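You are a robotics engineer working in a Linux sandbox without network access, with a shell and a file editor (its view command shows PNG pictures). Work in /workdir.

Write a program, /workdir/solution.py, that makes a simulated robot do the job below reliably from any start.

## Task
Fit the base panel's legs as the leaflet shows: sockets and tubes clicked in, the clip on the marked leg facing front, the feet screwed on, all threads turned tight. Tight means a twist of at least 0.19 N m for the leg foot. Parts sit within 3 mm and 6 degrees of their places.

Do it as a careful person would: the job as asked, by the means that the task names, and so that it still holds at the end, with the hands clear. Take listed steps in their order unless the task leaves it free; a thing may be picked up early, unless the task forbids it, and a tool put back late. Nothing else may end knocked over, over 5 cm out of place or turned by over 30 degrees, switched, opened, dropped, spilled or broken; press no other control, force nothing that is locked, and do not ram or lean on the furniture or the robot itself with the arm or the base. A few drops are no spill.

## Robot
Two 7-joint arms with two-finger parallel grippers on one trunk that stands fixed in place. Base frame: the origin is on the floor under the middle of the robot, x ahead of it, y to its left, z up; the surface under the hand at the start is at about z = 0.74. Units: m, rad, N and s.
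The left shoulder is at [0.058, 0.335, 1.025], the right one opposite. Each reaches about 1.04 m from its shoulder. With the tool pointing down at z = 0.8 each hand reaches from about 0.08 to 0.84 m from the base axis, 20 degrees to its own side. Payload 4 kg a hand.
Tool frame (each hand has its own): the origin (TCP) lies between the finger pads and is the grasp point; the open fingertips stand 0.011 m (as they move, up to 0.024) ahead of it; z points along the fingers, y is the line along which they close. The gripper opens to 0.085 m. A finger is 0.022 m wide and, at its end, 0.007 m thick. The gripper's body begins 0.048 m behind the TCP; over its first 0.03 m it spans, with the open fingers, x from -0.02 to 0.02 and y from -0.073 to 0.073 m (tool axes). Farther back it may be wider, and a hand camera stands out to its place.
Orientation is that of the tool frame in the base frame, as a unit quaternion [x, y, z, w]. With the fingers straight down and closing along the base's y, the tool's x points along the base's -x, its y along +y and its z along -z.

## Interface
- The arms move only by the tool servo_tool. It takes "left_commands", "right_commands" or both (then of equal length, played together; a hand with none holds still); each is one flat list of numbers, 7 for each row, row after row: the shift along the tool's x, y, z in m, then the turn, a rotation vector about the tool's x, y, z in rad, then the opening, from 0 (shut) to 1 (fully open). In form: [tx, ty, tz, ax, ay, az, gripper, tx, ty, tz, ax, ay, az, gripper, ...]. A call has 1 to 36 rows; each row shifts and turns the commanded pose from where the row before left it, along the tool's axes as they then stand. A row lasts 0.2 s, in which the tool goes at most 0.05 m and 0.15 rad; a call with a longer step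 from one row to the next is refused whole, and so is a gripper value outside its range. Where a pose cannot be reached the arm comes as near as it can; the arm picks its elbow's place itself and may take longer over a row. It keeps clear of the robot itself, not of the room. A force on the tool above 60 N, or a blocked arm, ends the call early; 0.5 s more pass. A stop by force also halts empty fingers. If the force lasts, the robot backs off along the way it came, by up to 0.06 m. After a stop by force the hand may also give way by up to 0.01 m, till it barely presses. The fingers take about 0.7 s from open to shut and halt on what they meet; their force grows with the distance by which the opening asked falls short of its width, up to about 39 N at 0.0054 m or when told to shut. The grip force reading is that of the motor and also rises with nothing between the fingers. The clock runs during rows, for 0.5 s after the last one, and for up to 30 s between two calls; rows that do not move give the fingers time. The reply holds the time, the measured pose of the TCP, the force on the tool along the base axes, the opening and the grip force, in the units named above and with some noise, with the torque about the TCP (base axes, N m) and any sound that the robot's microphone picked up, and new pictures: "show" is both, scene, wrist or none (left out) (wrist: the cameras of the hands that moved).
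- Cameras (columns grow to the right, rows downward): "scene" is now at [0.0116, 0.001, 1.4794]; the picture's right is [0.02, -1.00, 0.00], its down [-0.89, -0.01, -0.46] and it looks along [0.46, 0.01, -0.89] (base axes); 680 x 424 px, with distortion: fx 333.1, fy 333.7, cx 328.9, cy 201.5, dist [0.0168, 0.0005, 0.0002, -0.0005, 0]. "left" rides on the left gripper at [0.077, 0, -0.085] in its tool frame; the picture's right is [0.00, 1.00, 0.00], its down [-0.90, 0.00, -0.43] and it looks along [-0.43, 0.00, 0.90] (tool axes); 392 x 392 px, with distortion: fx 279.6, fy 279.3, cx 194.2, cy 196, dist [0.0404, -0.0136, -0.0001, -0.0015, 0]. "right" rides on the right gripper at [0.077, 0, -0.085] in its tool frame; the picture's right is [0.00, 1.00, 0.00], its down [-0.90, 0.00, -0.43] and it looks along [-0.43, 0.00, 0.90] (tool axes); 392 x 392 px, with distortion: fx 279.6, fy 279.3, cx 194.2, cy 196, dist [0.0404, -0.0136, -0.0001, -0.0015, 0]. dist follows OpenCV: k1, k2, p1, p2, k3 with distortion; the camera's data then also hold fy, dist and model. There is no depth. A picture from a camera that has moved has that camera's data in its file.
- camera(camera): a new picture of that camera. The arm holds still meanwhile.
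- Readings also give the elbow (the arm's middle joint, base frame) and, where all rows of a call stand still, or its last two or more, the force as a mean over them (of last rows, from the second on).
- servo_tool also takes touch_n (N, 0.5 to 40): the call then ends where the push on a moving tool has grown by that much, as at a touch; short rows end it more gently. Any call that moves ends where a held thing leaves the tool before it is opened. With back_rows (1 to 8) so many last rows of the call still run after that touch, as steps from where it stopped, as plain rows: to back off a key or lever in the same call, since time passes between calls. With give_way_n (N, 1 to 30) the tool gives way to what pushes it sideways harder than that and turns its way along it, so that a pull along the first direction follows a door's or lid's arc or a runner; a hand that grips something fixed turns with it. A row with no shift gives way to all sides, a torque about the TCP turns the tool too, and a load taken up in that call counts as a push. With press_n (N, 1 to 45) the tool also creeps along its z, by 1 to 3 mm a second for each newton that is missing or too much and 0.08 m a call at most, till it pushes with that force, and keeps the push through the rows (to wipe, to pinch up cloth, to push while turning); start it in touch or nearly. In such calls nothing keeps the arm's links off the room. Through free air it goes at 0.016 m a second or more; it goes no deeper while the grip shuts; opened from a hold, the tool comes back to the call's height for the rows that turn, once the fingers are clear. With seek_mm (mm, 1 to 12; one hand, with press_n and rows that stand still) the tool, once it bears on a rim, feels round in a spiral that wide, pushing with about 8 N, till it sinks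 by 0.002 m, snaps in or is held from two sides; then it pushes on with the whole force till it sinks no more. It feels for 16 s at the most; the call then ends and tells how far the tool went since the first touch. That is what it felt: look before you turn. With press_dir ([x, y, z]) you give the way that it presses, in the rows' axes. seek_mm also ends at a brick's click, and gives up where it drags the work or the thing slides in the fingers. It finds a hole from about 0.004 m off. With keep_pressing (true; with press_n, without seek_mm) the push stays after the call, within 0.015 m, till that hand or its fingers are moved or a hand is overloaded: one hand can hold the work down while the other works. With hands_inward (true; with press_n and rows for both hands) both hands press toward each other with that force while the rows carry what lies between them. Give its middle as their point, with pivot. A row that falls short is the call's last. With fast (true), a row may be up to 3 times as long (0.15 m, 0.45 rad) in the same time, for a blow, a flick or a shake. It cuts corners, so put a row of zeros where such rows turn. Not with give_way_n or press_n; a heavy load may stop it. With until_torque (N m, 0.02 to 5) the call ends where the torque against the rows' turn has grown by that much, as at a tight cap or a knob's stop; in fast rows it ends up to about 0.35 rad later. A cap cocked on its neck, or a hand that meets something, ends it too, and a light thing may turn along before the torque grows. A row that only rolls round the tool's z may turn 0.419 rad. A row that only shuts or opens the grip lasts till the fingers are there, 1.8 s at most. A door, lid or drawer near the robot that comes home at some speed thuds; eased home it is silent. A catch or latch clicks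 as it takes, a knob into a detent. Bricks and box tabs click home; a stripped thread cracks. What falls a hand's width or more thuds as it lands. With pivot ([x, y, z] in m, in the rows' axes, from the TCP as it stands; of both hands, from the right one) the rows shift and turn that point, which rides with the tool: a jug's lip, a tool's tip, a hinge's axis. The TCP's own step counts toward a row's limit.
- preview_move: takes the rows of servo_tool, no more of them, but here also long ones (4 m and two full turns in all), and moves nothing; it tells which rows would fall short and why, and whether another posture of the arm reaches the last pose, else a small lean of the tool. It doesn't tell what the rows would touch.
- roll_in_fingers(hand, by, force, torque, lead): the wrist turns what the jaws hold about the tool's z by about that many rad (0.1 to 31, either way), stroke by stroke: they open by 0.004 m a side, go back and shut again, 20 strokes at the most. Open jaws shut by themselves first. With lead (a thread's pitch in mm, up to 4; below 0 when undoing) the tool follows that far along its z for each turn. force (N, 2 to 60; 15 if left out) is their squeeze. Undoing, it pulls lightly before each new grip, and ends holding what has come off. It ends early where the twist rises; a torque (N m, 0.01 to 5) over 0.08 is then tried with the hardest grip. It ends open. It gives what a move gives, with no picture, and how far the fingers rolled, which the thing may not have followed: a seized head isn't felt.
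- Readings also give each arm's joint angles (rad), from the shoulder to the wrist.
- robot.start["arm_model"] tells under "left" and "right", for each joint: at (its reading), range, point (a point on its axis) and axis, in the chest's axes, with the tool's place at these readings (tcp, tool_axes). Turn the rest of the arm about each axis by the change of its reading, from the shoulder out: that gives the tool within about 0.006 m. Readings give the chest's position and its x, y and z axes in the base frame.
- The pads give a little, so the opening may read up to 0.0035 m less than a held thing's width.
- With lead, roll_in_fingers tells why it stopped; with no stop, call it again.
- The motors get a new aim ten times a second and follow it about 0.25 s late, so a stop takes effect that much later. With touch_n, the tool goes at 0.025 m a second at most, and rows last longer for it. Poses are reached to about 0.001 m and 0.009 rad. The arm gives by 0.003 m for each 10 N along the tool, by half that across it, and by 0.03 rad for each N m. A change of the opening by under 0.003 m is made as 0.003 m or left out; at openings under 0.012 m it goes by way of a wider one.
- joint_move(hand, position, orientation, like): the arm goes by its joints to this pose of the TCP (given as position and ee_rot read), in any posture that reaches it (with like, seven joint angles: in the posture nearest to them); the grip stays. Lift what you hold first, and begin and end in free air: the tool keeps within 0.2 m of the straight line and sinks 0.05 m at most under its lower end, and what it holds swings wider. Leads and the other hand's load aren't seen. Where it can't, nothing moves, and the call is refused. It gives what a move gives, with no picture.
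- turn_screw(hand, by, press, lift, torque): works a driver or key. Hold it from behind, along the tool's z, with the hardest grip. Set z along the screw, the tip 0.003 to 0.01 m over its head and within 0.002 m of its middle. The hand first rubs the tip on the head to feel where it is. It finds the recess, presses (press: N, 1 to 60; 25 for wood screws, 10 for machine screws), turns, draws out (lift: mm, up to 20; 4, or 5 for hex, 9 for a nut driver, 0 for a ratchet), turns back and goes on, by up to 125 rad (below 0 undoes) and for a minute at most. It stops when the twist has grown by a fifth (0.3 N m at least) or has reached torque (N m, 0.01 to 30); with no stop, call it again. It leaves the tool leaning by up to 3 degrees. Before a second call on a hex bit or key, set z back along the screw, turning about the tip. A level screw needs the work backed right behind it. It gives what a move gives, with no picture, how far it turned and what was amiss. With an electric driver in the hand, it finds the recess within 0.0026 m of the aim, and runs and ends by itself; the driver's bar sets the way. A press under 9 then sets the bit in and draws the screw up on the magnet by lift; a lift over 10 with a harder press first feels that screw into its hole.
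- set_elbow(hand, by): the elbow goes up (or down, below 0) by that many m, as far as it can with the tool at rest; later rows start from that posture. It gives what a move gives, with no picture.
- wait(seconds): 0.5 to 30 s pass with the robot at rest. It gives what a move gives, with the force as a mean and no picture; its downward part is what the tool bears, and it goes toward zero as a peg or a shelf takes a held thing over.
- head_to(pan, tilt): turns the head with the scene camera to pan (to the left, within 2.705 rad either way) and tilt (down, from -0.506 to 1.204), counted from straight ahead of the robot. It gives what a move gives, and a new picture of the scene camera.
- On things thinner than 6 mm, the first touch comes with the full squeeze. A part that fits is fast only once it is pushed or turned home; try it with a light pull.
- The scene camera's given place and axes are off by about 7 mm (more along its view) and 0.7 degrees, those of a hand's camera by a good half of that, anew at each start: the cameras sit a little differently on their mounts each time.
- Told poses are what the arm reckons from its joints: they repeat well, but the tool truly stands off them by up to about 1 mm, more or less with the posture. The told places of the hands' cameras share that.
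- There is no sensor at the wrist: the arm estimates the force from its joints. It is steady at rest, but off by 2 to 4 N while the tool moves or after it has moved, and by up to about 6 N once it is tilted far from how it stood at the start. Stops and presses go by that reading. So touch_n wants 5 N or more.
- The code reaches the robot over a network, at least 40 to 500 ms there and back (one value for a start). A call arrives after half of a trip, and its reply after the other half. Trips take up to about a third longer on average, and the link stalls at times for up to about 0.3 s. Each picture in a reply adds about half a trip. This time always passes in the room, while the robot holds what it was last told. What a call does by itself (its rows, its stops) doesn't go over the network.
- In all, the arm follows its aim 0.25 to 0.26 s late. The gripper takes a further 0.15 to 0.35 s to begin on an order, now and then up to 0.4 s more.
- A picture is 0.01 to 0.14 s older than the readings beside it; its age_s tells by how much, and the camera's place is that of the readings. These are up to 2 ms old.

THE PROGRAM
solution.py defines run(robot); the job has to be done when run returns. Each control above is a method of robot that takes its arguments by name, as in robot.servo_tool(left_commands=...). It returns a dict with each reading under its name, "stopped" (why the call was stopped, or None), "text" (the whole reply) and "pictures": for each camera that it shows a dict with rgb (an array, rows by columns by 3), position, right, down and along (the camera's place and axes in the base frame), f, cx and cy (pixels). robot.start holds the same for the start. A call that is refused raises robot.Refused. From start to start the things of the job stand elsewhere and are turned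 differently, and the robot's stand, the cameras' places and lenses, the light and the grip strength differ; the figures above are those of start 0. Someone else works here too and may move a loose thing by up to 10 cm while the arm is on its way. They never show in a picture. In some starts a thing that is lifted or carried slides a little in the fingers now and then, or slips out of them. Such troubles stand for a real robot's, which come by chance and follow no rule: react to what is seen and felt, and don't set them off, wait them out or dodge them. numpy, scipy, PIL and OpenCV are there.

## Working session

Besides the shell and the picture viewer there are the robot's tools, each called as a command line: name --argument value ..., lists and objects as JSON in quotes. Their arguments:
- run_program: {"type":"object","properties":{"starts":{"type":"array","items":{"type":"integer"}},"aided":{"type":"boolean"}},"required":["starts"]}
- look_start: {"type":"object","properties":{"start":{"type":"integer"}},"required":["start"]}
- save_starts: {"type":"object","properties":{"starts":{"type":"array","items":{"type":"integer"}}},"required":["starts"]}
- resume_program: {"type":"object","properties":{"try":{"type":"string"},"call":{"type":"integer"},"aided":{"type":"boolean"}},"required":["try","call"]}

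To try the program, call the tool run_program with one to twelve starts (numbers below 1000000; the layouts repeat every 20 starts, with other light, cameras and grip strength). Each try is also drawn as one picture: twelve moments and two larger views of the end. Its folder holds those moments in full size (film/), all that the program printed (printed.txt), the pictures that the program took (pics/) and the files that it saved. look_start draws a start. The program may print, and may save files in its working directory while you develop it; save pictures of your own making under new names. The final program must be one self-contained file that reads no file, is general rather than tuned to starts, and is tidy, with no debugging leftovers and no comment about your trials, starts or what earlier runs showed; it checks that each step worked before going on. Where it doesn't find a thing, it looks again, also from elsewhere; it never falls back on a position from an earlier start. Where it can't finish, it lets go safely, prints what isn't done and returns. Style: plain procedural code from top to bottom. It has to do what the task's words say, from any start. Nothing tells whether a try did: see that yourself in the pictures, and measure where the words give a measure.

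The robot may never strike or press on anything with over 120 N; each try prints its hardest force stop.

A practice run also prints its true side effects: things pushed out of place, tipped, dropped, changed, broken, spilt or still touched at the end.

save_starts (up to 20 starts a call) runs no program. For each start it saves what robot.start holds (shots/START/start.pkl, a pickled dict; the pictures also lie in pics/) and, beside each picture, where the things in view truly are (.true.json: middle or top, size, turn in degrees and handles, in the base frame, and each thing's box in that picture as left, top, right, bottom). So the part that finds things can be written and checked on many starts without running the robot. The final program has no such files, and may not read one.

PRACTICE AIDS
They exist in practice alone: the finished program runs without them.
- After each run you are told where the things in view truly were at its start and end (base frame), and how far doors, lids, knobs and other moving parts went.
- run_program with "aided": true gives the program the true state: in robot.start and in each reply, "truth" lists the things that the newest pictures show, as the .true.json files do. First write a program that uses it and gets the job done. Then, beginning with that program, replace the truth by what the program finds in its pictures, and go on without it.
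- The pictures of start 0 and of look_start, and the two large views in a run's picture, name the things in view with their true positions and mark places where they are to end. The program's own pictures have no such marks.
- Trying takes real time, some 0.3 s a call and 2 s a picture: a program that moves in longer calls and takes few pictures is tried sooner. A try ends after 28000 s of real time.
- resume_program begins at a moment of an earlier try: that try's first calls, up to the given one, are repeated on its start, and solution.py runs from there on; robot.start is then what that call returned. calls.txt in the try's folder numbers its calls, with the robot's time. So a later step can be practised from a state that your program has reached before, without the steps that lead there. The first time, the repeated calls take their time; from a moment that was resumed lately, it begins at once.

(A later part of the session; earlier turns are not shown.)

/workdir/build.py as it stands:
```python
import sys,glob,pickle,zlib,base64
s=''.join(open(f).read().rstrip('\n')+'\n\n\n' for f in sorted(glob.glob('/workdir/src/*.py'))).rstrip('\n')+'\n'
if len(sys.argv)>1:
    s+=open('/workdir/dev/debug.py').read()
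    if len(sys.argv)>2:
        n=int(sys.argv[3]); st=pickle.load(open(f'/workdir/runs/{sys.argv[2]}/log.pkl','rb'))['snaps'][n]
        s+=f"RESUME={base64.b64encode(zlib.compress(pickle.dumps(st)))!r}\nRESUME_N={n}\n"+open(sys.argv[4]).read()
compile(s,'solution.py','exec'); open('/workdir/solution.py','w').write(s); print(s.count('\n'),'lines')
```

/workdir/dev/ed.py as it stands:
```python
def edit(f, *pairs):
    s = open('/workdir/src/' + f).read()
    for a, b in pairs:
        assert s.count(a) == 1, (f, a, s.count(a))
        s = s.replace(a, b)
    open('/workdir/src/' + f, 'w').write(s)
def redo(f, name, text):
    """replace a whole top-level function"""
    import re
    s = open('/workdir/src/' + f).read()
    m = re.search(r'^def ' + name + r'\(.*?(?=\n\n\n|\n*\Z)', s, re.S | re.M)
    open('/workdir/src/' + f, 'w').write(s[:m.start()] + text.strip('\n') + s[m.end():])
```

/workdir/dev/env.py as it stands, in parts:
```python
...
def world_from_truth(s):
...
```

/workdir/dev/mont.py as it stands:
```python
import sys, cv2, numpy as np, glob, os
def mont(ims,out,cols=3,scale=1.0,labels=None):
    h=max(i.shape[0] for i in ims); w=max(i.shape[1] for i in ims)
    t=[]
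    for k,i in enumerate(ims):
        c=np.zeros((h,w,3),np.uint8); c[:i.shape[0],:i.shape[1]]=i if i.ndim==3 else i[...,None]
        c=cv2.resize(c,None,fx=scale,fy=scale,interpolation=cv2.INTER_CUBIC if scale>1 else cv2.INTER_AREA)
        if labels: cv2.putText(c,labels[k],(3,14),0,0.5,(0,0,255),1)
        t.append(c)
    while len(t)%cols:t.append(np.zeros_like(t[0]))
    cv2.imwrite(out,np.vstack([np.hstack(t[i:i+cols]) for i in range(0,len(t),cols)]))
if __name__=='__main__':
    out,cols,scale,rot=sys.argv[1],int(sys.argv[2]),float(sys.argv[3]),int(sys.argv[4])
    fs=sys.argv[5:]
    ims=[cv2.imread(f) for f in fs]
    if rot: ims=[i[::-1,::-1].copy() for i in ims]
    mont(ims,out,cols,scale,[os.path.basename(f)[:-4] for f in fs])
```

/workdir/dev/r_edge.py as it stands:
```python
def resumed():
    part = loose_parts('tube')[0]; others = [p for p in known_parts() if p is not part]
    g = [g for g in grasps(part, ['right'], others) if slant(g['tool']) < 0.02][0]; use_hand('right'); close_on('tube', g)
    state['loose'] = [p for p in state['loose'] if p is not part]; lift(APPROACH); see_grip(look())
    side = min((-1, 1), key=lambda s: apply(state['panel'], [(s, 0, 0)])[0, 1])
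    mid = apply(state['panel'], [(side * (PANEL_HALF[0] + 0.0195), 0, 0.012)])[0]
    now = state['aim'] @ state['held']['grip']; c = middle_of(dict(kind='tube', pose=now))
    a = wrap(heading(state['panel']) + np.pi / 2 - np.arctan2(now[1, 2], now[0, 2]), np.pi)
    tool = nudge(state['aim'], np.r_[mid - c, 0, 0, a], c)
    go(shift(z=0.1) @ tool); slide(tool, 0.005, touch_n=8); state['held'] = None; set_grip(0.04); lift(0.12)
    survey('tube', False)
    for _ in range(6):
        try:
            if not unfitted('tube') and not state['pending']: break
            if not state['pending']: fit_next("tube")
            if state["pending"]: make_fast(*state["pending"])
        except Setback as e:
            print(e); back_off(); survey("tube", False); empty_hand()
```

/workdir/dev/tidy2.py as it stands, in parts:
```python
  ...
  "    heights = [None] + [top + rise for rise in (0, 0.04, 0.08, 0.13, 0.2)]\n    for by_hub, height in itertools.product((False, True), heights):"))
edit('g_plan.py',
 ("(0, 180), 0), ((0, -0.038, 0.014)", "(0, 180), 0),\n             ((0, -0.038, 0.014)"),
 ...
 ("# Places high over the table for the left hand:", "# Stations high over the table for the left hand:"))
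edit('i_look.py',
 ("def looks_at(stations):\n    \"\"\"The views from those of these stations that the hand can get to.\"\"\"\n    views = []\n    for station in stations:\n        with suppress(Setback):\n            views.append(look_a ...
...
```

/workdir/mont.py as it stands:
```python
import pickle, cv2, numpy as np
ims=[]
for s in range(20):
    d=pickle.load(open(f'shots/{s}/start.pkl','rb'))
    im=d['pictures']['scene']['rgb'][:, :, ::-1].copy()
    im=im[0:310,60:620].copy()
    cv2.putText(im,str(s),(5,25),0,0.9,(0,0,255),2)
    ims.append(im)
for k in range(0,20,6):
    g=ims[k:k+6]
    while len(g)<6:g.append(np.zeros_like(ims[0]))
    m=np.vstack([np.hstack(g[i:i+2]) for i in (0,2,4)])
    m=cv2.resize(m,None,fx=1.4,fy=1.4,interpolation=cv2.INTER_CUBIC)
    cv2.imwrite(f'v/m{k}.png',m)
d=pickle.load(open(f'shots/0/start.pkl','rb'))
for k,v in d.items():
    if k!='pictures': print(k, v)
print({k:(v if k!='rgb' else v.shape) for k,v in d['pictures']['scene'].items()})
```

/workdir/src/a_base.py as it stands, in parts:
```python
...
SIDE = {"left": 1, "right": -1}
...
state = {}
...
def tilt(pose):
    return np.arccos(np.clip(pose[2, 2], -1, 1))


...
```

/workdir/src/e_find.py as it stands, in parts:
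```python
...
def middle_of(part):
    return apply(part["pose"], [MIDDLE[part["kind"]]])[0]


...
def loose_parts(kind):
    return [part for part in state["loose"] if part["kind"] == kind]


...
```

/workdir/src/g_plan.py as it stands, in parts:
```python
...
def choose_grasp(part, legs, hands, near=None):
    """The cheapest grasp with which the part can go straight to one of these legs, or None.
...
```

View /workdir/runs/047_start63/film.png

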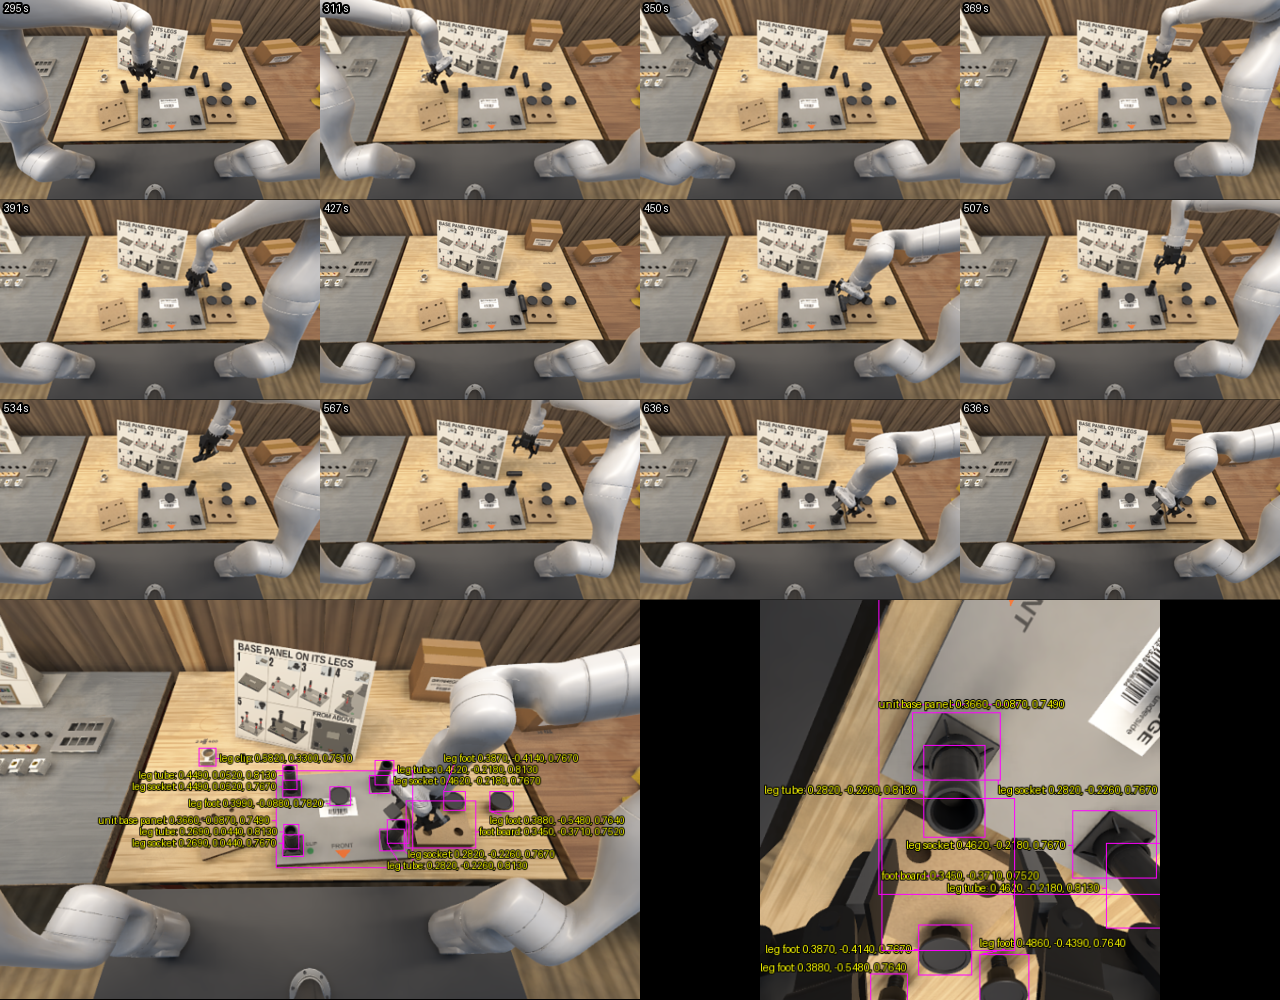

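```bash
cd /workdir/dev; cat > t_17.py <<'E'
from env import *
world_from_truth(17)
for p in state['loose']: print(p['kind'],middle_of(p).round(3),round(np.degrees(tilt(p['pose']))),p['pose'][:3,2].round(2))
print(state['furniture'][0]['pose'][:3,3],state['panel'][:3,3])
p=loose_parts('tube')[1]
for drop in ((),('socket',),('socket','tube'),('socket','tube','clip','foot')):
    state['loose']=[q for q in state['loose'] if q is p or q['kind'] not in drop]
    g=choose_grasp(p,[0,1,2,3],list(SIDE)); print(drop,g and g['total'])
E
OPENBLAS_NUM_THREADS=1 python t_17.py; python - <<'E'
s=open('r_edge.py').read()
s=s.replace("side = min((-1, 1)","side = max((-1, 1)").replace("0.0195), 0, 0.012)])[0]","0.0195), 0, 0.012)])[0] + 0.05 * state['panel'][:3, 1] * np.sign(state['panel'][0, 1])")
open('r_edge.py','w').write(s)
E
cd ..; python build.py d 035_start63 187 dev/r_edge.py
```

```text
clip [0.598 0.396 0.75 ] 0 [0. 0. 1.]
socket [0.31  0.392 0.763] 0 [0. 0. 1.]
tube [0.628 0.292 0.79 ] 0 [0. 0. 1.]
foot [ 0.336 -0.22   0.773] 0 [0. 0. 1.]
socket [0.305 0.307 0.763] 0 [0. 0. 1.]
tube [ 0.529 -0.198  0.756] 90 [ 0.86 -0.52  0.  ]
foot [ 0.369 -0.43   0.77 ] 0 [0. 0. 1.]
socket [0.395 0.387 0.763] 0 [0. 0. 1.]
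tube [0.568 0.304 0.79 ] 0 [0. 0. 1.]
foot [ 0.702 -0.277  0.77 ] 0 [0. 0. 1.]
socket [0.39  0.302 0.763] 0 [0. 0. 1.]
tube [ 0.531 -0.254  0.756] 90 [ 0.68 -0.73  0.  ]
foot [ 0.526 -0.359  0.77 ] 0 [0. 0. 1.]
[0.7901 0.037  0.852 ] [0.492 0.037 0.758]
() None
('socket',) None
('socket', 'tube') 3.518089663771968
('socket', 'tube', 'clip', 'foot') 3.402189291534507
2153 lines
```

resume_program --try "035_start63" --call 187 --aided true

```text
start 63: the program ran to its end; ended at 604 s after 83 calls; force stops 0; side effects: none; picture: runs/048_start63/film.png
truly, at the start (base frame, m): unit base panel middle [0.365, -0.087, 0.749], turned -87.0 degrees; leg clip middle [0.582, 0.33, 0.751], turned -89.0 degrees; leg socket middle [0.279, 0.264, 0.761], turned -71.0 degrees; leg tube middle [0.484, 0.177, 0.79], turned -75.0 degrees; leg foot middle [0.388, -0.548, 0.764], turned 145.0 degrees; leg socket middle [0.307, 0.184, 0.761], turned -71.0 degrees; leg tube middle [0.59, -0.256, 0.79], turned -123.0 degrees; leg foot middle [0.486, -0.439, 0.764], turned 80.0 degrees; leg socket middle [0.359, 0.292, 0.761], turned -71.0 degrees; leg tube middle [0.488, 0.247, 0.79], turned -82.0 degrees; leg foot middle [0.388, -0.327, 0.767], turned -90.0 degrees; leg socket middle [0.387, 0.211, 0.761], turned -71.0 degrees; leg tube middle [0.558, -0.337, 0.756], turned -2.0 degrees; leg foot middle [0.388, -0.412, 0.767], turned -90.0 degrees; socket board middle [0.333, 0.238, 0.746], turned -71.0 degrees; leaflet middle [0.709, 0.025, 0.873], turned -105.0 degrees
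truly, at the end (base frame, m): unit base panel middle [0.366, -0.087, 0.749], turned -87.0 degrees; leg socket middle [0.27, 0.044, 0.767], turned -88.0 degrees; leg tube middle [0.27, 0.044, 0.813], turned -129.0 degrees; leg foot middle [0.388, -0.548, 0.764], turned 145.0 degrees; leg socket middle [0.45, 0.052, 0.767], turned -87.0 degrees; leg tube middle [0.462, -0.218, 0.813], turned -179.0 degrees; leg socket middle [0.462, -0.218, 0.767], turned -88.0 degrees; leg tube middle [0.45, 0.052, 0.813], turned 40.0 degrees; leg foot middle [0.388, -0.327, 0.767], turned -90.0 degrees; leg socket middle [0.282, -0.226, 0.767], turned -88.0 degrees; leg tube middle [0.282, -0.226, 0.813], turned 21.0 degrees; leg foot middle [0.388, -0.412, 0.767], turned -90.0 degrees; foot board middle [0.345, -0.37, 0.752], turned -90.0 degrees
fitted 8 t 604.0 calls 270
```

```bash
cd /workdir; python build.py >/dev/null; grep -v "^ *[0-9]* *[0-9.]*    \|panel d\| seat \|hover\|standing tube . scene\|back_off\|survey$" runs/048_start63/trace.txt | sed 's/np.float64//g' | cut -c1-190 | head -16; grep "resumed\|close_on" runs/048_start63/trace.txt | cut -c1-200; python dev/lint.py; python build.py d
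```

```text
 193  408.1 grip slant 0 lean 90 w 0.0328 f 38.8 [ 0.3261 -0.2668  0.6366]
 195  409.6 see_grip d [-0.2  0.1 -0.8] [-0.1  0.9  0.4] err [ 0.6  0.8 -1.4] tilt 89.2/90
 212  463.8 examine tube [0.406 0.115 0.757] [('tube', (0.71), 'err [1.  0.7 0.5] tilt 90.3/90')] true (array([0.405, 0.116, 0.757]), 90)
 212  463.8 surveyed tube [([0.406, 0.117, 0.758], (0.71), 90)] true [([0.405, 0.116, 0.757], 90)]
 212  463.8 ===== tube loose cfffft cpu 7
 212  463.8 take left [0.406  0.1167 0.7575] tilt 90 leg None cost 12.2
 217  486.5 locate 2 merit 0.82 err [1.1 0.6 0.7] tilt 90.2/90 n 6
 219  492.5 locate 3 merit 0.75 err [1.1 0.7 0.4] tilt 90.3/90 n 6
 224  501.8 grip slant 15 lean 90 w 0.0328 f 38.9 [ 0.8357  0.3015 -0.7219]
 226  503.6 see_grip d [-0.4 -0.2 -1.3] [0.1 0.8 0.2] err [ 0.8 -0.3 -1.3] tilt 91.1/90
 226  503.6 put_down
 231  514.7 ===== tube loose cfffft cpu 13
 240  541.0 examine tube [0.67  0.42  0.757] [('tube', (0.76), 'err [ 0.4  0.4 -0. ] tilt 89.7/90')] true (array([0.67 , 0.42 , 0.757]), 90)
 240  541.0 take left [0.6704 0.4204 0.757 ] tilt 90 leg 3 cost 3.3
 242  547.8 locate 1 merit 0.96 err [ 0.9 -0.4 -0.1] tilt 90.0/90 n 6
 244  555.5 locate 2 merit 0.96 err [0.6 0.3 0.5] tilt 89.7/90 n 6
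 192  406.0    close_on/slide {'touch_n': 8} p [ 0.5723 -0.3394  0.7727] F [ 0.5 -0.9  2. ] M [0.14 0.17 0.03] w 0.0473 j7 -0.284 []
 197  420.4    resumed/slide {'touch_n': 8} p [0.4186 0.1166 0.7851] F [-3.2  0.5  3. ] M [-0.23 -0.31 -0.25] w 0.0328 j7 -1.107 []
 223  500.3    close_on/slide {'touch_n': 8} p [0.4066 0.1224 0.7767] F [-0.1 -0.9  0.9] M [-0.03  0.02 -0.02] w 0.0405 j7 -0.88 []
 248  561.6    close_on/slide {'touch_n': 8} p [0.6706 0.4458 0.7679] F [ 1.7 -1.4  3.1] M [0.09 0.57 0.07] w 0.0473 j7 1.789 []
 264  593.8    close_on/slide {'touch_n': 8} p [ 0.2828 -0.2259  0.8329] F [-0.5 -0.8  0.4] M [-0.16  0.17  0.1 ] w 0.0473 j7 -1.946 []
['             ((0, 0, 0.028), 0.007, 0.035, ANY_TURN, MAKESHIFT), ((0, 0, 0.009), 0.006, 0.021, ANY_TURN, MAKESHIFT + 2)],', '        slips = [np.r_[-drop * held["grip"][:3, 2], 0, swing, 0] for drop in drops for swing in np.linspace(-0.6, 0.6, 7)]']
unused ['run']
2133 lines
```

```bash
cd /workdir/dev; python - <<'E'
from ed import *
edit('g_plan.py',('''MAKESHIFT), ((0, 0, 0.009), 0.006, 0.021,''','''MAKESHIFT),
             ((0, 0, 0.009), 0.006, 0.021,'''))
edit('i_look.py',('''        slips = [np.r_[-drop * held["grip"][:3, 2], 0, swing, 0] for drop in drops for swing in np.linspace(-0.6, 0.6, 7)]
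''','''        slips = [np.r_[-drop * held["grip"][:3, 2], 0, swing, 0]
                 for drop in drops for swing in np.linspace(-0.6, 0.6, 7)]
'''))
E
cd ..; python build.py; python dev/lint.py; python build.py d
```

```text
2028 lines
[]
unused ['run']
2135 lines
```

run_program --starts '[124,125,126,127,128,129,130,131,132,133,134,137]' --aided true

```text
start 124: the program ran to its end; ended at 1516 s after 583 calls; force stops 0; side effects: none; picture: runs/049_start124/film.png
truly, at the start (base frame, m): unit base panel middle [0.388, -0.119, 0.749], turned -88.0 degrees; leg clip middle [0.512, 0.237, 0.751], turned -113.0 degrees; leg socket middle [0.288, 0.271, 0.761], turned -91.0 degrees; leg tube middle [0.491, 0.133, 0.756], turned -137.0 degrees; leg foot middle [0.241, -0.381, 0.764], turned 8.0 degrees; leg socket middle [0.286, 0.186, 0.761], turned -91.0 degrees; leg tube middle [0.483, -0.356, 0.756], turned -23.0 degrees; leg socket middle [0.373, 0.27, 0.761], turned -91.0 degrees; leg tube middle [0.57, 0.161, 0.79], turned -98.0 degrees; leg foot middle [0.652, -0.447, 0.764], turned -128.0 degrees; leg socket middle [0.371, 0.185, 0.761], turned -91.0 degrees; leg tube middle [0.535, -0.547, 0.756], turned -155.0 degrees; leg foot middle [0.37, -0.499, 0.767], turned -95.0 degrees; foot board middle [0.331, -0.453, 0.752], turned -95.0 degrees; leaflet middle [0.691, -0.14, 0.873], turned -101.0 degrees; socket board middle [0.33, 0.228, 0.746], turned -91.0 degrees
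truly, at the end (base frame, m): unit base panel middle [0.389, -0.119, 0.749], turned -88.0 degrees; leg clip middle [0.285, 0.013, 0.797], turned -88.0 degrees; leg socket middle [0.482, -0.251, 0.767], turned 92.0 degrees; leg tube middle [0.303, -0.256, 0.813], turned 31.0 degrees; leg foot middle [0.303, -0.256, 0.865], turned -19.0 degrees; leg socket middle [0.303, -0.256, 0.767], turned 92.0 degrees; leg tube middle [0.475, 0.019, 0.813], turned 175.0 degrees; leg foot middle [0.475, 0.019, 0.865], turned 127.0 degrees; leg socket middle [0.295, 0.014, 0.767], turned 91.0 degrees; leg tube middle [0.295, 0.014, 0.813], turned -105.0 degrees; leg foot middle [0.482, -0.251, 0.865], turned -144.0 degrees; leg socket middle [0.475, 0.019, 0.767], turned -88.0 degrees; leg tube middle [0.482, -0.251, 0.813], turned -95.0 degrees; leg foot middle [0.295, 0.014, 0.865], turned -32.0 degrees; foot board middle [0.331, -0.453, 0.752], turned -95.0 degrees
Setback: the fingers have missed the tube.
Setback: the clip is not home.
All sockets, tubes, the clip and the feet are fitted.
fitted 13 t 1516.1 calls 583

start 125: the program ran to its end; ended at 1357 s after 518 calls; force stops 0; side effects: none; picture: runs/049_start125/film.png
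truly, at the start (base frame, m): unit base panel middle [0.447, 0.038, 0.749], turned -86.0 degrees; leg clip middle [0.552, 0.445, 0.751], turned -69.0 degrees; leg socket middle [0.35, 0.4, 0.761], turned -108.0 degrees; leg tube middle [0.604, 0.269, 0.79], turned -73.0 degrees; leg foot middle [0.428, -0.373, 0.764], turned 104.0 degrees; leg socket middle [0.325, 0.319, 0.761], turned -108.0 degrees; leg tube middle [0.599, -0.21, 0.756], turned -26.0 degrees; leg foot middle [0.298, -0.39, 0.764], turned 128.0 degrees; leg socket middle [0.431, 0.374, 0.761], turned -108.0 degrees; leg tube middle [0.579, 0.346, 0.79], turned -66.0 degrees; leg foot middle [0.4, -0.226, 0.767], turned -91.0 degrees; leg socket middle [0.406, 0.293, 0.761], turned -108.0 degrees; leg tube middle [0.542, -0.383, 0.756], turned 167.0 degrees; leg foot middle [0.606, -0.307, 0.764], turned -123.0 degrees; foot board middle [0.357, -0.267, 0.752], turned -91.0 degrees; socket board middle [0.378, 0.347, 0.746], turned -108.0 degrees
truly, at the end (base frame, m): unit base panel middle [0.448, 0.038, 0.749], turned -87.0 degrees; leg clip middle [0.341, 0.167, 0.797], turned -84.0 degrees; leg socket middle [0.366, -0.102, 0.767], turned -86.0 degrees; leg tube middle [0.35, 0.168, 0.813], turned -122.0 degrees; leg foot middle [0.546, -0.091, 0.865], turned 15.0 degrees; leg socket middle [0.35, 0.168, 0.767], turned -87.0 degrees; leg tube middle [0.53, 0.179, 0.813], turned 79.0 degrees; leg foot middle [0.53, 0.179, 0.865], turned 146.0 degrees; leg socket middle [0.546, -0.091, 0.767], turned -87.0 degrees; leg tube middle [0.366, -0.102, 0.813], turned -150.0 degrees; leg foot middle [0.366, -0.102, 0.865], turned 34.0 degrees; leg socket middle [0.53, 0.179, 0.767], turned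 -86.0 degrees; leg tube middle [0.546, -0.091, 0.813], turned 59.0 degrees; leg foot middle [0.35, 0.168, 0.865], turned 3.0 degrees; socket board middle [0.378, 0.347, 0.746], turned -108.0 degrees
Setback: no foot is in sight and in reach.
All sockets, tubes, the clip and the feet are fitted.
fitted 13 t 1356.5 calls 518

start 126: the program ran to its end; ended at 1396 s after 505 calls; force stops 0; side effects: none; picture: runs/049_start126/film.png
truly, at the start (base frame, m): unit base panel middle [0.47, 0.045, 0.749], turned -87.0 degrees; leg clip middle [0.569, 0.464, 0.751], turned -65.0 degrees; leg socket middle [0.299, 0.379, 0.761], turned -92.0 degrees; leg tube middle [0.55, 0.296, 0.79], turned -105.0 degrees; leg foot middle [0.292, -0.297, 0.764], turned -95.0 degrees; leg socket middle [0.296, 0.294, 0.761], turned -92.0 degrees; leg tube middle [0.517, -0.182, 0.79], turned -78.0 degrees; leg foot middle [0.372, -0.412, 0.764], turned 50.0 degrees; leg socket middle [0.384, 0.376, 0.761], turned -92.0 degrees; leg tube middle [0.465, 0.271, 0.79], turned -98.0 degrees; leg foot middle [0.658, -0.229, 0.764], turned -39.0 degrees; leg socket middle [0.381, 0.291, 0.761], turned -92.0 degrees; leg tube middle [0.534, -0.307, 0.756], turned 173.0 degrees; leg foot middle [0.473, -0.382, 0.764], turned -175.0 degrees; socket board middle [0.34, 0.335, 0.746], turned -92.0 degrees; leaflet middle [0.763, 0.138, 0.873], turned -98.0 degrees
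truly, at the end (base frame, m): unit base panel middle [0.471, 0.044, 0.749], turned -87.0 degrees; leg clip middle [0.363, 0.173, 0.797], turned -86.0 degrees; leg socket middle [0.389, -0.096, 0.767], turned 94.0 degrees; leg tube middle [0.568, -0.085, 0.813], turned 15.0 degrees; leg foot middle [0.553, 0.184, 0.865], turned 153.0 degrees; leg socket middle [0.373, 0.174, 0.767], turned 93.0 degrees; leg tube middle [0.389, -0.096, 0.813], turned -166.0 degrees; leg foot middle [0.373, 0.174, 0.865], turned 168.0 degrees; leg socket middle [0.553, 0.184, 0.767], turned 93.0 degrees; leg tube middle [0.373, 0.174, 0.813], turned 105.0 degrees; leg foot middle [0.389, -0.096, 0.865], turned -101.0 degrees; leg socket middle [0.568, -0.085, 0.767], turned -87.0 degrees; leg tube middle [0.553, 0.184, 0.813], turned 25.0 degrees; leg foot middle [0.568, -0.085, 0.865], turned 136.0 degrees; socket board middle [0.34, 0.335, 0.746], turned -92.0 degrees
All sockets, tubes, the clip and the feet are fitted.
fitted 13 t 1396.2 calls 505

start 127: the program ran to its end; ended at 1427 s after 511 calls; force stops 0; side effects: none; picture: runs/049_start127/film.png
truly, at the start (base frame, m): unit base panel middle [0.486, 0.04, 0.749], turned -88.0 degrees; leg clip middle [0.57, 0.458, 0.751], turned -48.0 degrees; leg socket middle [0.317, 0.39, 0.761], turned -76.0 degrees; leg tube middle [0.613, 0.304, 0.79], turned -59.0 degrees; leg foot middle [0.455, -0.425, 0.764], turned 57.0 degrees; leg socket middle [0.337, 0.308, 0.761], turned -76.0 degrees; leg tube middle [0.605, -0.197, 0.79], turned -73.0 degrees; leg foot middle [0.318, -0.364, 0.759], turned -11.0 degrees; leg socket middle [0.399, 0.41, 0.761], turned -76.0 degrees; leg tube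 middle [0.622, 0.37, 0.79], turned -99.0 degrees; leg foot middle [0.494, -0.205, 0.759], turned -95.0 degrees; leg socket middle [0.419, 0.328, 0.761], turned -76.0 degrees; leg tube middle [0.691, -0.346, 0.756], turned -12.0 degrees; leg foot middle [0.545, -0.305, 0.764], turned -44.0 degrees; foot board middle [0.376, -0.253, 0.752], turned -90.0 degrees; socket board middle [0.368, 0.359, 0.746], turned -76.0 degrees
truly, at the end (base frame, m): unit base panel middle [0.486, 0.041, 0.749], turned -88.0 degrees; leg clip middle [0.383, 0.173, 0.797], turned -91.0 degrees; leg socket middle [0.572, 0.178, 0.767], turned 92.0 degrees; leg tube middle [0.572, 0.178, 0.813], turned 61.0 degrees; leg foot middle [0.4, -0.097, 0.865], turned 92.0 degrees; leg socket middle [0.392, 0.173, 0.767], turned -88.0 degrees; leg tube middle [0.392, 0.173, 0.813], turned 49.0 degrees; leg foot middle [0.392, 0.173, 0.865], turned 115.0 degrees; leg socket middle [0.4, -0.097, 0.767], turned 92.0 degrees; leg tube middle [0.4, -0.097, 0.813], turned 22.0 degrees; leg foot middle [0.58, -0.092, 0.865], turned 10.0 degrees; leg socket middle [0.58, -0.092, 0.767], turned -88.0 degrees; leg tube middle [0.58, -0.092, 0.813], turned -163.0 degrees; leg foot middle [0.572, 0.178, 0.865], turned 17.0 degrees; socket board middle [0.368, 0.359, 0.746], turned -76.0 degrees
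All sockets, tubes, the clip and the feet are fitted.
fitted 13 t 1426.6 calls 511

start 128: the program ran to its end; ended at 1471 s after 548 calls; force stops 0; side effects: none; picture: runs/049_start128/film.png
truly, at the start (base frame, m): unit base panel middle [0.499, 0.061, 0.749], turned 177.0 degrees; leg clip middle [0.7, 0.393, 0.751], turned -73.0 degrees; leg socket middle [0.333, 0.396, 0.761], turned -87.0 degrees; leg tube middle [0.672, 0.278, 0.79], turned -74.0 degrees; leg foot middle [0.455, -0.156, 0.764], turned 93.0 degrees; leg socket middle [0.337, 0.311, 0.761], turned -87.0 degrees; leg tube middle [0.633, -0.215, 0.756], turned -157.0 degrees; leg foot middle [0.403, -0.312, 0.767], turned -90.0 degrees; leg socket middle [0.418, 0.4, 0.761], turned -87.0 degrees; leg tube middle [0.609, 0.305, 0.756], turned 78.0 degrees; leg foot middle [0.611, -0.382, 0.764], turned -6.0 degrees; leg socket middle [0.422, 0.315, 0.761], turned -87.0 degrees; leg tube middle [0.6, -0.288, 0.79], turned -101.0 degrees; leg foot middle [0.51, -0.444, 0.764], turned 144.0 degrees; socket board middle [0.378, 0.355, 0.746], turned -87.0 degrees; foot board middle [0.445, -0.27, 0.752], turned -90.0 degrees
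truly, at the end (base frame, m): unit base panel middle [0.498, 0.062, 0.749], turned 177.0 degrees; leg clip middle [0.639, 0.153, 0.797], turned 177.0 degrees; leg socket middle [0.369, 0.159, 0.767], turned -3.0 degrees; leg tube middle [0.359, -0.021, 0.813], turned -45.0 degrees; leg foot middle [0.359, -0.021, 0.865], turned 129.0 degrees; leg socket middle [0.638, 0.144, 0.767], turned -3.0 degrees; leg tube middle [0.369, 0.159, 0.813], turned 141.0 degrees; leg foot middle [0.628, -0.035, 0.865], turned -58.0 degrees; leg socket middle [0.359, -0.021, 0.767], turned -3.0 degrees; leg tube middle [0.638, 0.144, 0.813], turned 102.0 degrees; leg foot middle [0.638, 0.144, 0.865], turned -48.0 degrees; leg socket middle [0.628, -0.035, 0.767], turned 177.0 degrees; leg tube middle [0.628, -0.035, 0.813], turned 82.0 degrees; leg foot middle [0.369, 0.159, 0.865], turned 171.0 degrees; socket board middle [0.378, 0.355, 0.746], turned -87.0 degrees
Setback: the clip is not home.
All sockets, tubes, the clip and the feet are fitted.
fitted 13 t 1470.8 calls 548

start 129: the program ran to its end; ended at 1464 s after 567 calls; force stops 0; side effects: none; picture: runs/049_start129/film.png
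truly, at the start (base frame, m): unit base panel middle [0.365, 0.027, 0.749], turned -95.0 degrees; leg clip middle [0.361, 0.462, 0.751], turned -117.0 degrees; leg socket middle [0.261, 0.374, 0.761], turned -97.0 degrees; leg tube middle [0.51, 0.282, 0.756], turned -161.0 degrees; leg foot middle [0.498, -0.399, 0.764], turned 116.0 degrees; leg socket middle [0.25, 0.29, 0.761], turned -97.0 degrees; leg tube middle [0.485, -0.224, 0.79], turned -124.0 degrees; leg foot middle [0.377, -0.426, 0.764], turned 110.0 degrees; leg socket middle [0.345, 0.364, 0.761], turned -97.0 degrees; leg tube middle [0.467, 0.359, 0.756], turned -10.0 degrees; leg foot middle [0.374, -0.226, 0.767], turned -90.0 degrees; leg socket middle [0.334, 0.279, 0.761], turned -97.0 degrees; leg tube middle [0.52, -0.285, 0.79], turned -105.0 degrees; leg foot middle [0.656, -0.255, 0.764], turned -29.0 degrees; socket board middle [0.298, 0.327, 0.746], turned -97.0 degrees; foot board middle [0.332, -0.268, 0.752], turned -90.0 degrees
truly, at the end (base frame, m): unit base panel middle [0.374, 0.017, 0.749], turned -91.0 degrees; leg clip middle [0.276, 0.153, 0.797], turned -88.0 degrees; leg socket middle [0.282, -0.117, 0.767], turned 89.0 degrees; leg tube middle [0.466, 0.151, 0.813], turned 47.0 degrees; leg foot middle [0.462, -0.119, 0.865], turned 111.0 degrees; leg socket middle [0.286, 0.153, 0.767], turned -91.0 degrees; leg tube middle [0.462, -0.119, 0.813], turned -5.0 degrees; leg foot middle [0.466, 0.151, 0.865], turned -59.0 degrees; leg socket middle [0.466, 0.151, 0.767], turned -91.0 degrees; leg tube middle [0.286, 0.153, 0.813], turned 36.0 degrees; leg foot middle [0.282, -0.117, 0.865], turned 59.0 degrees; leg socket middle [0.462, -0.119, 0.767], turned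 -91.0 degrees; leg tube middle [0.282, -0.117, 0.813], turned 166.0 degrees; leg foot middle [0.286, 0.153, 0.865], turned 90.0 degrees; socket board middle [0.298, 0.327, 0.746], turned -97.0 degrees
Setback: the clip is not home.
All sockets, tubes, the clip and the feet are fitted.
fitted 13 t 1464.0 calls 567

start 130: the program ran to its end; ended at 2259 s after 876 calls; force stops 0; side effects: none; picture: runs/049_start130/film.png
truly, at the start (base frame, m): unit base panel middle [0.387, 0.016, 0.749], turned -91.0 degrees; leg clip middle [0.486, 0.456, 0.751], turned -66.0 degrees; leg socket middle [0.274, 0.379, 0.761], turned -90.0 degrees; leg tube middle [0.494, 0.267, 0.756], turned 106.0 degrees; leg foot middle [0.464, -0.282, 0.759], turned -58.0 degrees; leg socket middle [0.274, 0.294, 0.761], turned -90.0 degrees; leg tube middle [0.49, -0.213, 0.757], turned 122.0 degrees; leg foot middle [0.246, -0.3, 0.764], turned 14.0 degrees; leg socket middle [0.359, 0.38, 0.761], turned -90.0 degrees; leg tube middle [0.512, 0.362, 0.756], turned 167.0 degrees; leg foot middle [0.248, -0.394, 0.764], turned 175.0 degrees; leg socket middle [0.359, 0.295, 0.761], turned -90.0 degrees; leg tube middle [0.593, -0.383, 0.756], turned 111.0 degrees; leg foot middle [0.502, -0.391, 0.764], turned 155.0 degrees; foot board middle [0.345, -0.27, 0.752], turned -90.0 degrees; socket board middle [0.316, 0.337, 0.746], turned -90.0 degrees
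truly, at the end (base frame, m): unit base panel middle [0.372, 0.007, 0.749], turned -98.0 degrees; leg clip middle [0.291, 0.154, 0.797], turned -99.0 degrees; leg socket middle [0.264, -0.114, 0.767], turned 83.0 degrees; leg tube middle [0.442, -0.139, 0.813], turned -143.0 degrees; leg foot middle [0.479, 0.128, 0.865], turned -26.0 degrees; leg socket middle [0.301, 0.153, 0.767], turned -98.0 degrees; leg tube middle [0.264, -0.114, 0.813], turned -135.0 degrees; leg foot middle [0.264, -0.114, 0.865], turned -92.0 degrees; leg socket middle [0.442, -0.139, 0.767], turned 82.0 degrees; leg tube middle [0.479, 0.128, 0.813], turned 52.0 degrees; leg foot middle [0.301, 0.153, 0.865], turned -66.0 degrees; leg socket middle [0.479, 0.128, 0.767], turned 82.0 degrees; leg tube middle [0.301, 0.153, 0.813], turned -19.0 degrees; leg foot middle [0.442, -0.139, 0.865], turned 45.0 degrees; socket board middle [0.316, 0.337, 0.746], turned -90.0 degrees
Setback: the socket has slipped out of the fingers.
Setback: the tube is not where it was.
Setback: the tube has slipped out of the fingers.
Setback: the tube has slipped out of the fingers.
Setback: the clip is not home.
Setback: the clip is not home.
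All sockets, tubes, the clip and the feet are fitted.
fitted 13 t 2259.2 calls 876

start 131: the program ran to its end; ended at 1420 s after 523 calls; force stops 0; side effects: none; picture: runs/049_start131/film.png
truly, at the start (base frame, m): unit base panel middle [0.401, -0.006, 0.749], turned -86.0 degrees; leg clip middle [0.496, 0.397, 0.751], turned -89.0 degrees; leg socket middle [0.282, 0.329, 0.761], turned -83.0 degrees; leg tube middle [0.454, 0.263, 0.79], turned -94.0 degrees; leg foot middle [0.355, -0.439, 0.764], turned 0.0 degrees; leg socket middle [0.293, 0.244, 0.761], turned -83.0 degrees; leg tube middle [0.5, -0.232, 0.756], turned -3.0 degrees; leg foot middle [0.228, -0.323, 0.764], turned -88.0 degrees; leg socket middle [0.366, 0.339, 0.761], turned -83.0 degrees; leg tube middle [0.517, 0.252, 0.79], turned -74.0 degrees; leg foot middle [0.657, -0.308, 0.764], turned -163.0 degrees; leg socket middle [0.377, 0.255, 0.761], turned -83.0 degrees; leg tube middle [0.485, -0.318, 0.756], turned 19.0 degrees; leg foot middle [0.47, -0.449, 0.764], turned -28.0 degrees; leaflet middle [0.738, -0.01, 0.873], turned -79.0 degrees; socket board middle [0.329, 0.292, 0.746], turned -83.0 degrees
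truly, at the end (base frame, m): unit base panel middle [0.401, -0.006, 0.749], turned -86.0 degrees; leg clip middle [0.292, 0.121, 0.797], turned -85.0 degrees; leg socket middle [0.301, 0.122, 0.767], turned -86.0 degrees; leg tube middle [0.501, -0.134, 0.813], turned 17.0 degrees; leg foot middle [0.322, -0.147, 0.865], turned 94.0 degrees; leg socket middle [0.481, 0.136, 0.767], turned 94.0 degrees; leg tube middle [0.481, 0.136, 0.813], turned -81.0 degrees; leg foot middle [0.481, 0.136, 0.865], turned -114.0 degrees; leg socket middle [0.322, -0.147, 0.767], turned -86.0 degrees; leg tube middle [0.322, -0.147, 0.813], turned 46.0 degrees; leg foot middle [0.501, -0.134, 0.865], turned 132.0 degrees; leg socket middle [0.501, -0.134, 0.767], turned 94.0 degrees; leg tube middle [0.301, 0.122, 0.813], turned 133.0 degrees; leg foot middle [0.301, 0.122, 0.865], turned 95.0 degrees
All sockets, tubes, the clip and the feet are fitted.
fitted 13 t 1420.4 calls 523

start 132: the program ran to its end; ended at 1689 s after 664 calls; force stops 0; side effects: none; picture: runs/049_start132/film.png
truly, at the start (base frame, m): unit base panel middle [0.349, 0.085, 0.749], turned -91.0 degrees; leg clip middle [0.461, 0.506, 0.751], turned -108.0 degrees; leg socket middle [0.28, 0.406, 0.761], turned -89.0 degrees; leg tube middle [0.494, 0.325, 0.756], turned -12.0 degrees; leg foot middle [0.612, -0.205, 0.764], turned -48.0 degrees; leg socket middle [0.281, 0.321, 0.761], turned -89.0 degrees; leg tube middle [0.47, -0.216, 0.756], turned 101.0 degrees; leg foot middle [0.292, -0.368, 0.764], turned 144.0 degrees; leg socket middle [0.365, 0.407, 0.761], turned -89.0 degrees; leg tube middle [0.482, 0.413, 0.756], turned -147.0 degrees; leg foot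 middle [0.392, -0.386, 0.764], turned 159.0 degrees; leg socket middle [0.366, 0.322, 0.761], turned -89.0 degrees; leg tube middle [0.531, -0.355, 0.756], turned 145.0 degrees; leg foot middle [0.372, -0.248, 0.767], turned -90.0 degrees; leaflet middle [0.738, 0.153, 0.873], turned -108.0 degrees; socket board middle [0.323, 0.364, 0.746], turned -89.0 degrees
truly, at the end (base frame, m): unit base panel middle [0.341, 0.08, 0.749], turned -88.0 degrees; leg clip middle [0.237, 0.21, 0.797], turned -81.0 degrees; leg socket middle [0.256, -0.059, 0.767], turned 92.0 degrees; leg tube middle [0.246, 0.211, 0.813], turned 56.0 degrees; leg foot middle [0.436, -0.052, 0.865], turned -139.0 degrees; leg socket middle [0.246, 0.211, 0.767], turned -88.0 degrees; leg tube middle [0.256, -0.059, 0.813], turned -43.0 degrees; leg foot middle [0.426, 0.218, 0.865], turned 54.0 degrees; leg socket middle [0.426, 0.218, 0.767], turned -88.0 degrees; leg tube middle [0.426, 0.218, 0.813], turned 5.0 degrees; leg foot middle [0.246, 0.211, 0.865], turned 108.0 degrees; leg socket middle [0.436, -0.052, 0.767], turned -88.0 degrees; leg tube middle [0.436, -0.052, 0.813], turned 23.0 degrees; leg foot middle [0.256, -0.059, 0.865], turned -87.0 degrees; socket board middle [0.323, 0.364, 0.746], turned -89.0 degrees
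Setback: no tube is in sight and in reach.
Setback: no clip is in sight and in reach.
Setback: the clip is not home.
Setback: the clip is not home.
Setback: the clip can't be gripped on its leg.
Setback: the clip can't be gripped on its leg.
Setback: the clip can't be gripped on its leg.
Setback: the clip can't be gripped on its leg.
Setback: the clip can't be gripped on its leg.
Setback: the clip can't be gripped on its leg.
Setback: the clip can't be gripped on its leg.
Setback: the clip can't be gripped on its leg.
Setback: the clip can't be gripped on its leg.
Not fitted: 1 x clip.
fitted 13 t 1681.1 calls 664

start 133: the program ran to its end; ended at 1545 s after 588 calls; force stops 0; side effects: none; picture: runs/049_start133/film.png
truly, at the start (base frame, m): unit base panel middle [0.427, 0.028, 0.749], turned -91.0 degrees; leg clip middle [0.595, 0.447, 0.751], turned -111.0 degrees; leg socket middle [0.326, 0.386, 0.761], turned -97.0 degrees; leg tube middle [0.511, 0.259, 0.79], turned -92.0 degrees; leg foot middle [0.303, -0.247, 0.765], turned 111.0 degrees; leg socket middle [0.316, 0.302, 0.761], turned -97.0 degrees; leg tube middle [0.585, -0.214, 0.756], turned 154.0 degrees; leg foot middle [0.348, -0.425, 0.764], turned -161.0 degrees; leg socket middle [0.411, 0.376, 0.761], turned -97.0 degrees; leg tube middle [0.518, 0.322, 0.756], turned 179.0 degrees; leg foot middle [0.437, -0.227, 0.767], turned -90.0 degrees; leg socket middle [0.401, 0.292, 0.761], turned -97.0 degrees; leg tube middle [0.544, -0.312, 0.79], turned -86.0 degrees; leg foot middle [0.448, -0.362, 0.765], turned 47.0 degrees; socket board middle [0.364, 0.339, 0.746], turned -97.0 degrees; leaflet middle [0.72, 0.126, 0.873], turned -95.0 degrees
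truly, at the end (base frame, m): unit base panel middle [0.443, 0.016, 0.749], turned -84.0 degrees; leg clip middle [0.329, 0.14, 0.797], turned -83.0 degrees; leg socket middle [0.368, -0.128, 0.767], turned -84.0 degrees; leg tube middle [0.518, 0.16, 0.813], turned -158.0 degrees; leg foot middle [0.518, 0.16, 0.865], turned 42.0 degrees; leg socket middle [0.518, 0.16, 0.767], turned 96.0 degrees; leg tube middle [0.547, -0.108, 0.813], turned -138.0 degrees; leg foot middle [0.339, 0.141, 0.865], turned 149.0 degrees; leg socket middle [0.339, 0.141, 0.767], turned 96.0 degrees; leg tube middle [0.368, -0.128, 0.813], turned -124.0 degrees; leg foot middle [0.547, -0.108, 0.865], turned 64.0 degrees; leg socket middle [0.547, -0.108, 0.767], turned -84.0 degrees; leg tube middle [0.339, 0.141, 0.813], turned 44.0 degrees; leg foot middle [0.368, -0.128, 0.865], turned 83.0 degrees; socket board middle [0.364, 0.339, 0.746], turned -97.0 degrees
Setback: no foot is in sight and in reach.
Setback: the clip is not home.
All sockets, tubes, the clip and the feet are fitted.
fitted 13 t 1544.9 calls 588

start 134: the program ran to its end; ended at 2055 s after 754 calls; force stops 0; side effects: none; picture: runs/049_start134/film.png
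truly, at the start (base frame, m): unit base panel middle [0.406, -0.08, 0.749], turned -93.0 degrees; leg clip middle [0.606, 0.334, 0.751], turned 42.0 degrees; leg socket middle [0.337, 0.32, 0.761], turned -103.0 degrees; leg tube middle [0.642, 0.162, 0.756], turned -95.0 degrees; leg foot middle [0.305, -0.361, 0.767], turned -82.0 degrees; leg socket middle [0.317, 0.237, 0.761], turned -103.0 degrees; leg tube middle [0.566, -0.308, 0.79], turned -99.0 degrees; leg foot middle [0.297, -0.52, 0.759], turned -144.0 degrees; leg socket middle [0.419, 0.301, 0.761], turned -103.0 degrees; leg tube middle [0.585, 0.202, 0.79], turned -80.0 degrees; leg foot middle [0.512, -0.386, 0.764], turned -111.0 degrees; leg socket middle [0.4, 0.218, 0.761], turned -103.0 degrees; leg tube middle [0.499, -0.308, 0.79], turned -104.0 degrees; leg foot middle [0.52, -0.53, 0.764], turned 158.0 degrees; foot board middle [0.353, -0.397, 0.752], turned -82.0 degrees; leaflet middle [0.726, -0.194, 0.873], turned -93.0 degrees
truly, at the end (base frame, m): unit base panel middle [0.39, -0.088, 0.749], turned -100.0 degrees; leg clip middle [0.315, 0.061, 0.797], turned -96.0 degrees; leg socket middle [0.279, -0.207, 0.767], turned 80.0 degrees; leg tube middle [0.501, 0.03, 0.813], turned 20.0 degrees; leg foot middle [0.279, -0.207, 0.865], turned -149.0 degrees; leg socket middle [0.324, 0.06, 0.767], turned -100.0 degrees; leg tube middle [0.456, -0.237, 0.813], turned -116.0 degrees; leg foot middle [0.501, 0.03, 0.865], turned -96.0 degrees; leg socket middle [0.456, -0.237, 0.767], turned -99.0 degrees; leg tube middle [0.324, 0.06, 0.813], turned 15.0 degrees; leg foot middle [0.324, 0.06, 0.865], turned 45.0 degrees; leg socket middle [0.501, 0.03, 0.767], turned 80.0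 degrees; leg tube middle [0.279, -0.207, 0.813], turned -43.0 degrees; leg foot middle [0.456, -0.237, 0.865], turned 44.0 degrees; foot board middle [0.353, -0.397, 0.752], turned -82.0 degrees
Setback: the socket has slipped out of the fingers.
Setback: the socket has slipped out of the fingers.
Setback: the socket has slipped out of the fingers.
Setback: the clip is not home.
Setback: no foot is in sight and in reach.
All sockets, tubes, the clip and the feet are fitted.
fitted 13 t 2054.8 calls 754

start 137: the program ran to its end; ended at 1569 s after 563 calls; force stops 0; side effects: none; picture: runs/049_start137/film.png
truly, at the start (base frame, m): unit base panel middle [0.492, 0.037, 0.749], turned -90.0 degrees; leg clip middle [0.596, 0.395, 0.751], turned -52.0 degrees; leg socket middle [0.31, 0.392, 0.761], turned -93.0 degrees; leg tube middle [0.628, 0.292, 0.79], turned -71.0 degrees; leg foot middle [0.336, -0.22, 0.767], turned -92.0 degrees; leg socket middle [0.305, 0.307, 0.761], turned -93.0 degrees; leg tube middle [0.529, -0.198, 0.756], turned 149.0 degrees; leg foot middle [0.369, -0.43, 0.764], turned 106.0 degrees; leg socket middle [0.395, 0.387, 0.761], turned -93.0 degrees; leg tube middle [0.568, 0.304, 0.79], turned -68.0 degrees; leg foot middle [0.702, -0.276, 0.764], turned 148.0 degrees; leg socket middle [0.39, 0.302, 0.761], turned -93.0 degrees; leg tube middle [0.531, -0.254, 0.756], turned 133.0 degrees; leg foot middle [0.526, -0.359, 0.764], turned 60.0 degrees; socket board middle [0.35, 0.347, 0.746], turned -93.0 degrees; foot board middle [0.377, -0.264, 0.752], turned -92.0 degrees
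truly, at the end (base frame, m): unit base panel middle [0.493, 0.037, 0.749], turned -90.0 degrees; leg clip middle [0.394, 0.172, 0.797], turned -89.0 degrees; leg socket middle [0.402, -0.098, 0.767], turned 90.0 degrees; leg tube middle [0.583, 0.172, 0.813], turned 50.0 degrees; leg foot middle [0.583, 0.172, 0.865], turned 98.0 degrees; leg socket middle [0.403, 0.172, 0.767], turned 90.0 degrees; leg tube middle [0.402, -0.098, 0.813], turned -44.0 degrees; leg foot middle [0.402, -0.098, 0.865], turned 53.0 degrees; leg socket middle [0.583, 0.172, 0.767], turned -90.0 degrees; leg tube middle [0.403, 0.172, 0.813], turned 127.0 degrees; leg foot middle [0.582, -0.098, 0.865], turned -99.0 degrees; leg socket middle [0.582, -0.098, 0.767], turned 90.0 degrees; leg tube middle [0.582, -0.098, 0.813], turned -78.0 degrees; leg foot middle [0.403, 0.172, 0.865], turned 172.0 degrees; socket board middle [0.35, 0.347, 0.746], turned -93.0 degrees
Setback: the socket has slipped out of the fingers.
Setback: the tube can't be gripped where it is.
All sockets, tubes, the clip and the feet are fitted.
fitted 13 t 1569.3 calls 563
```

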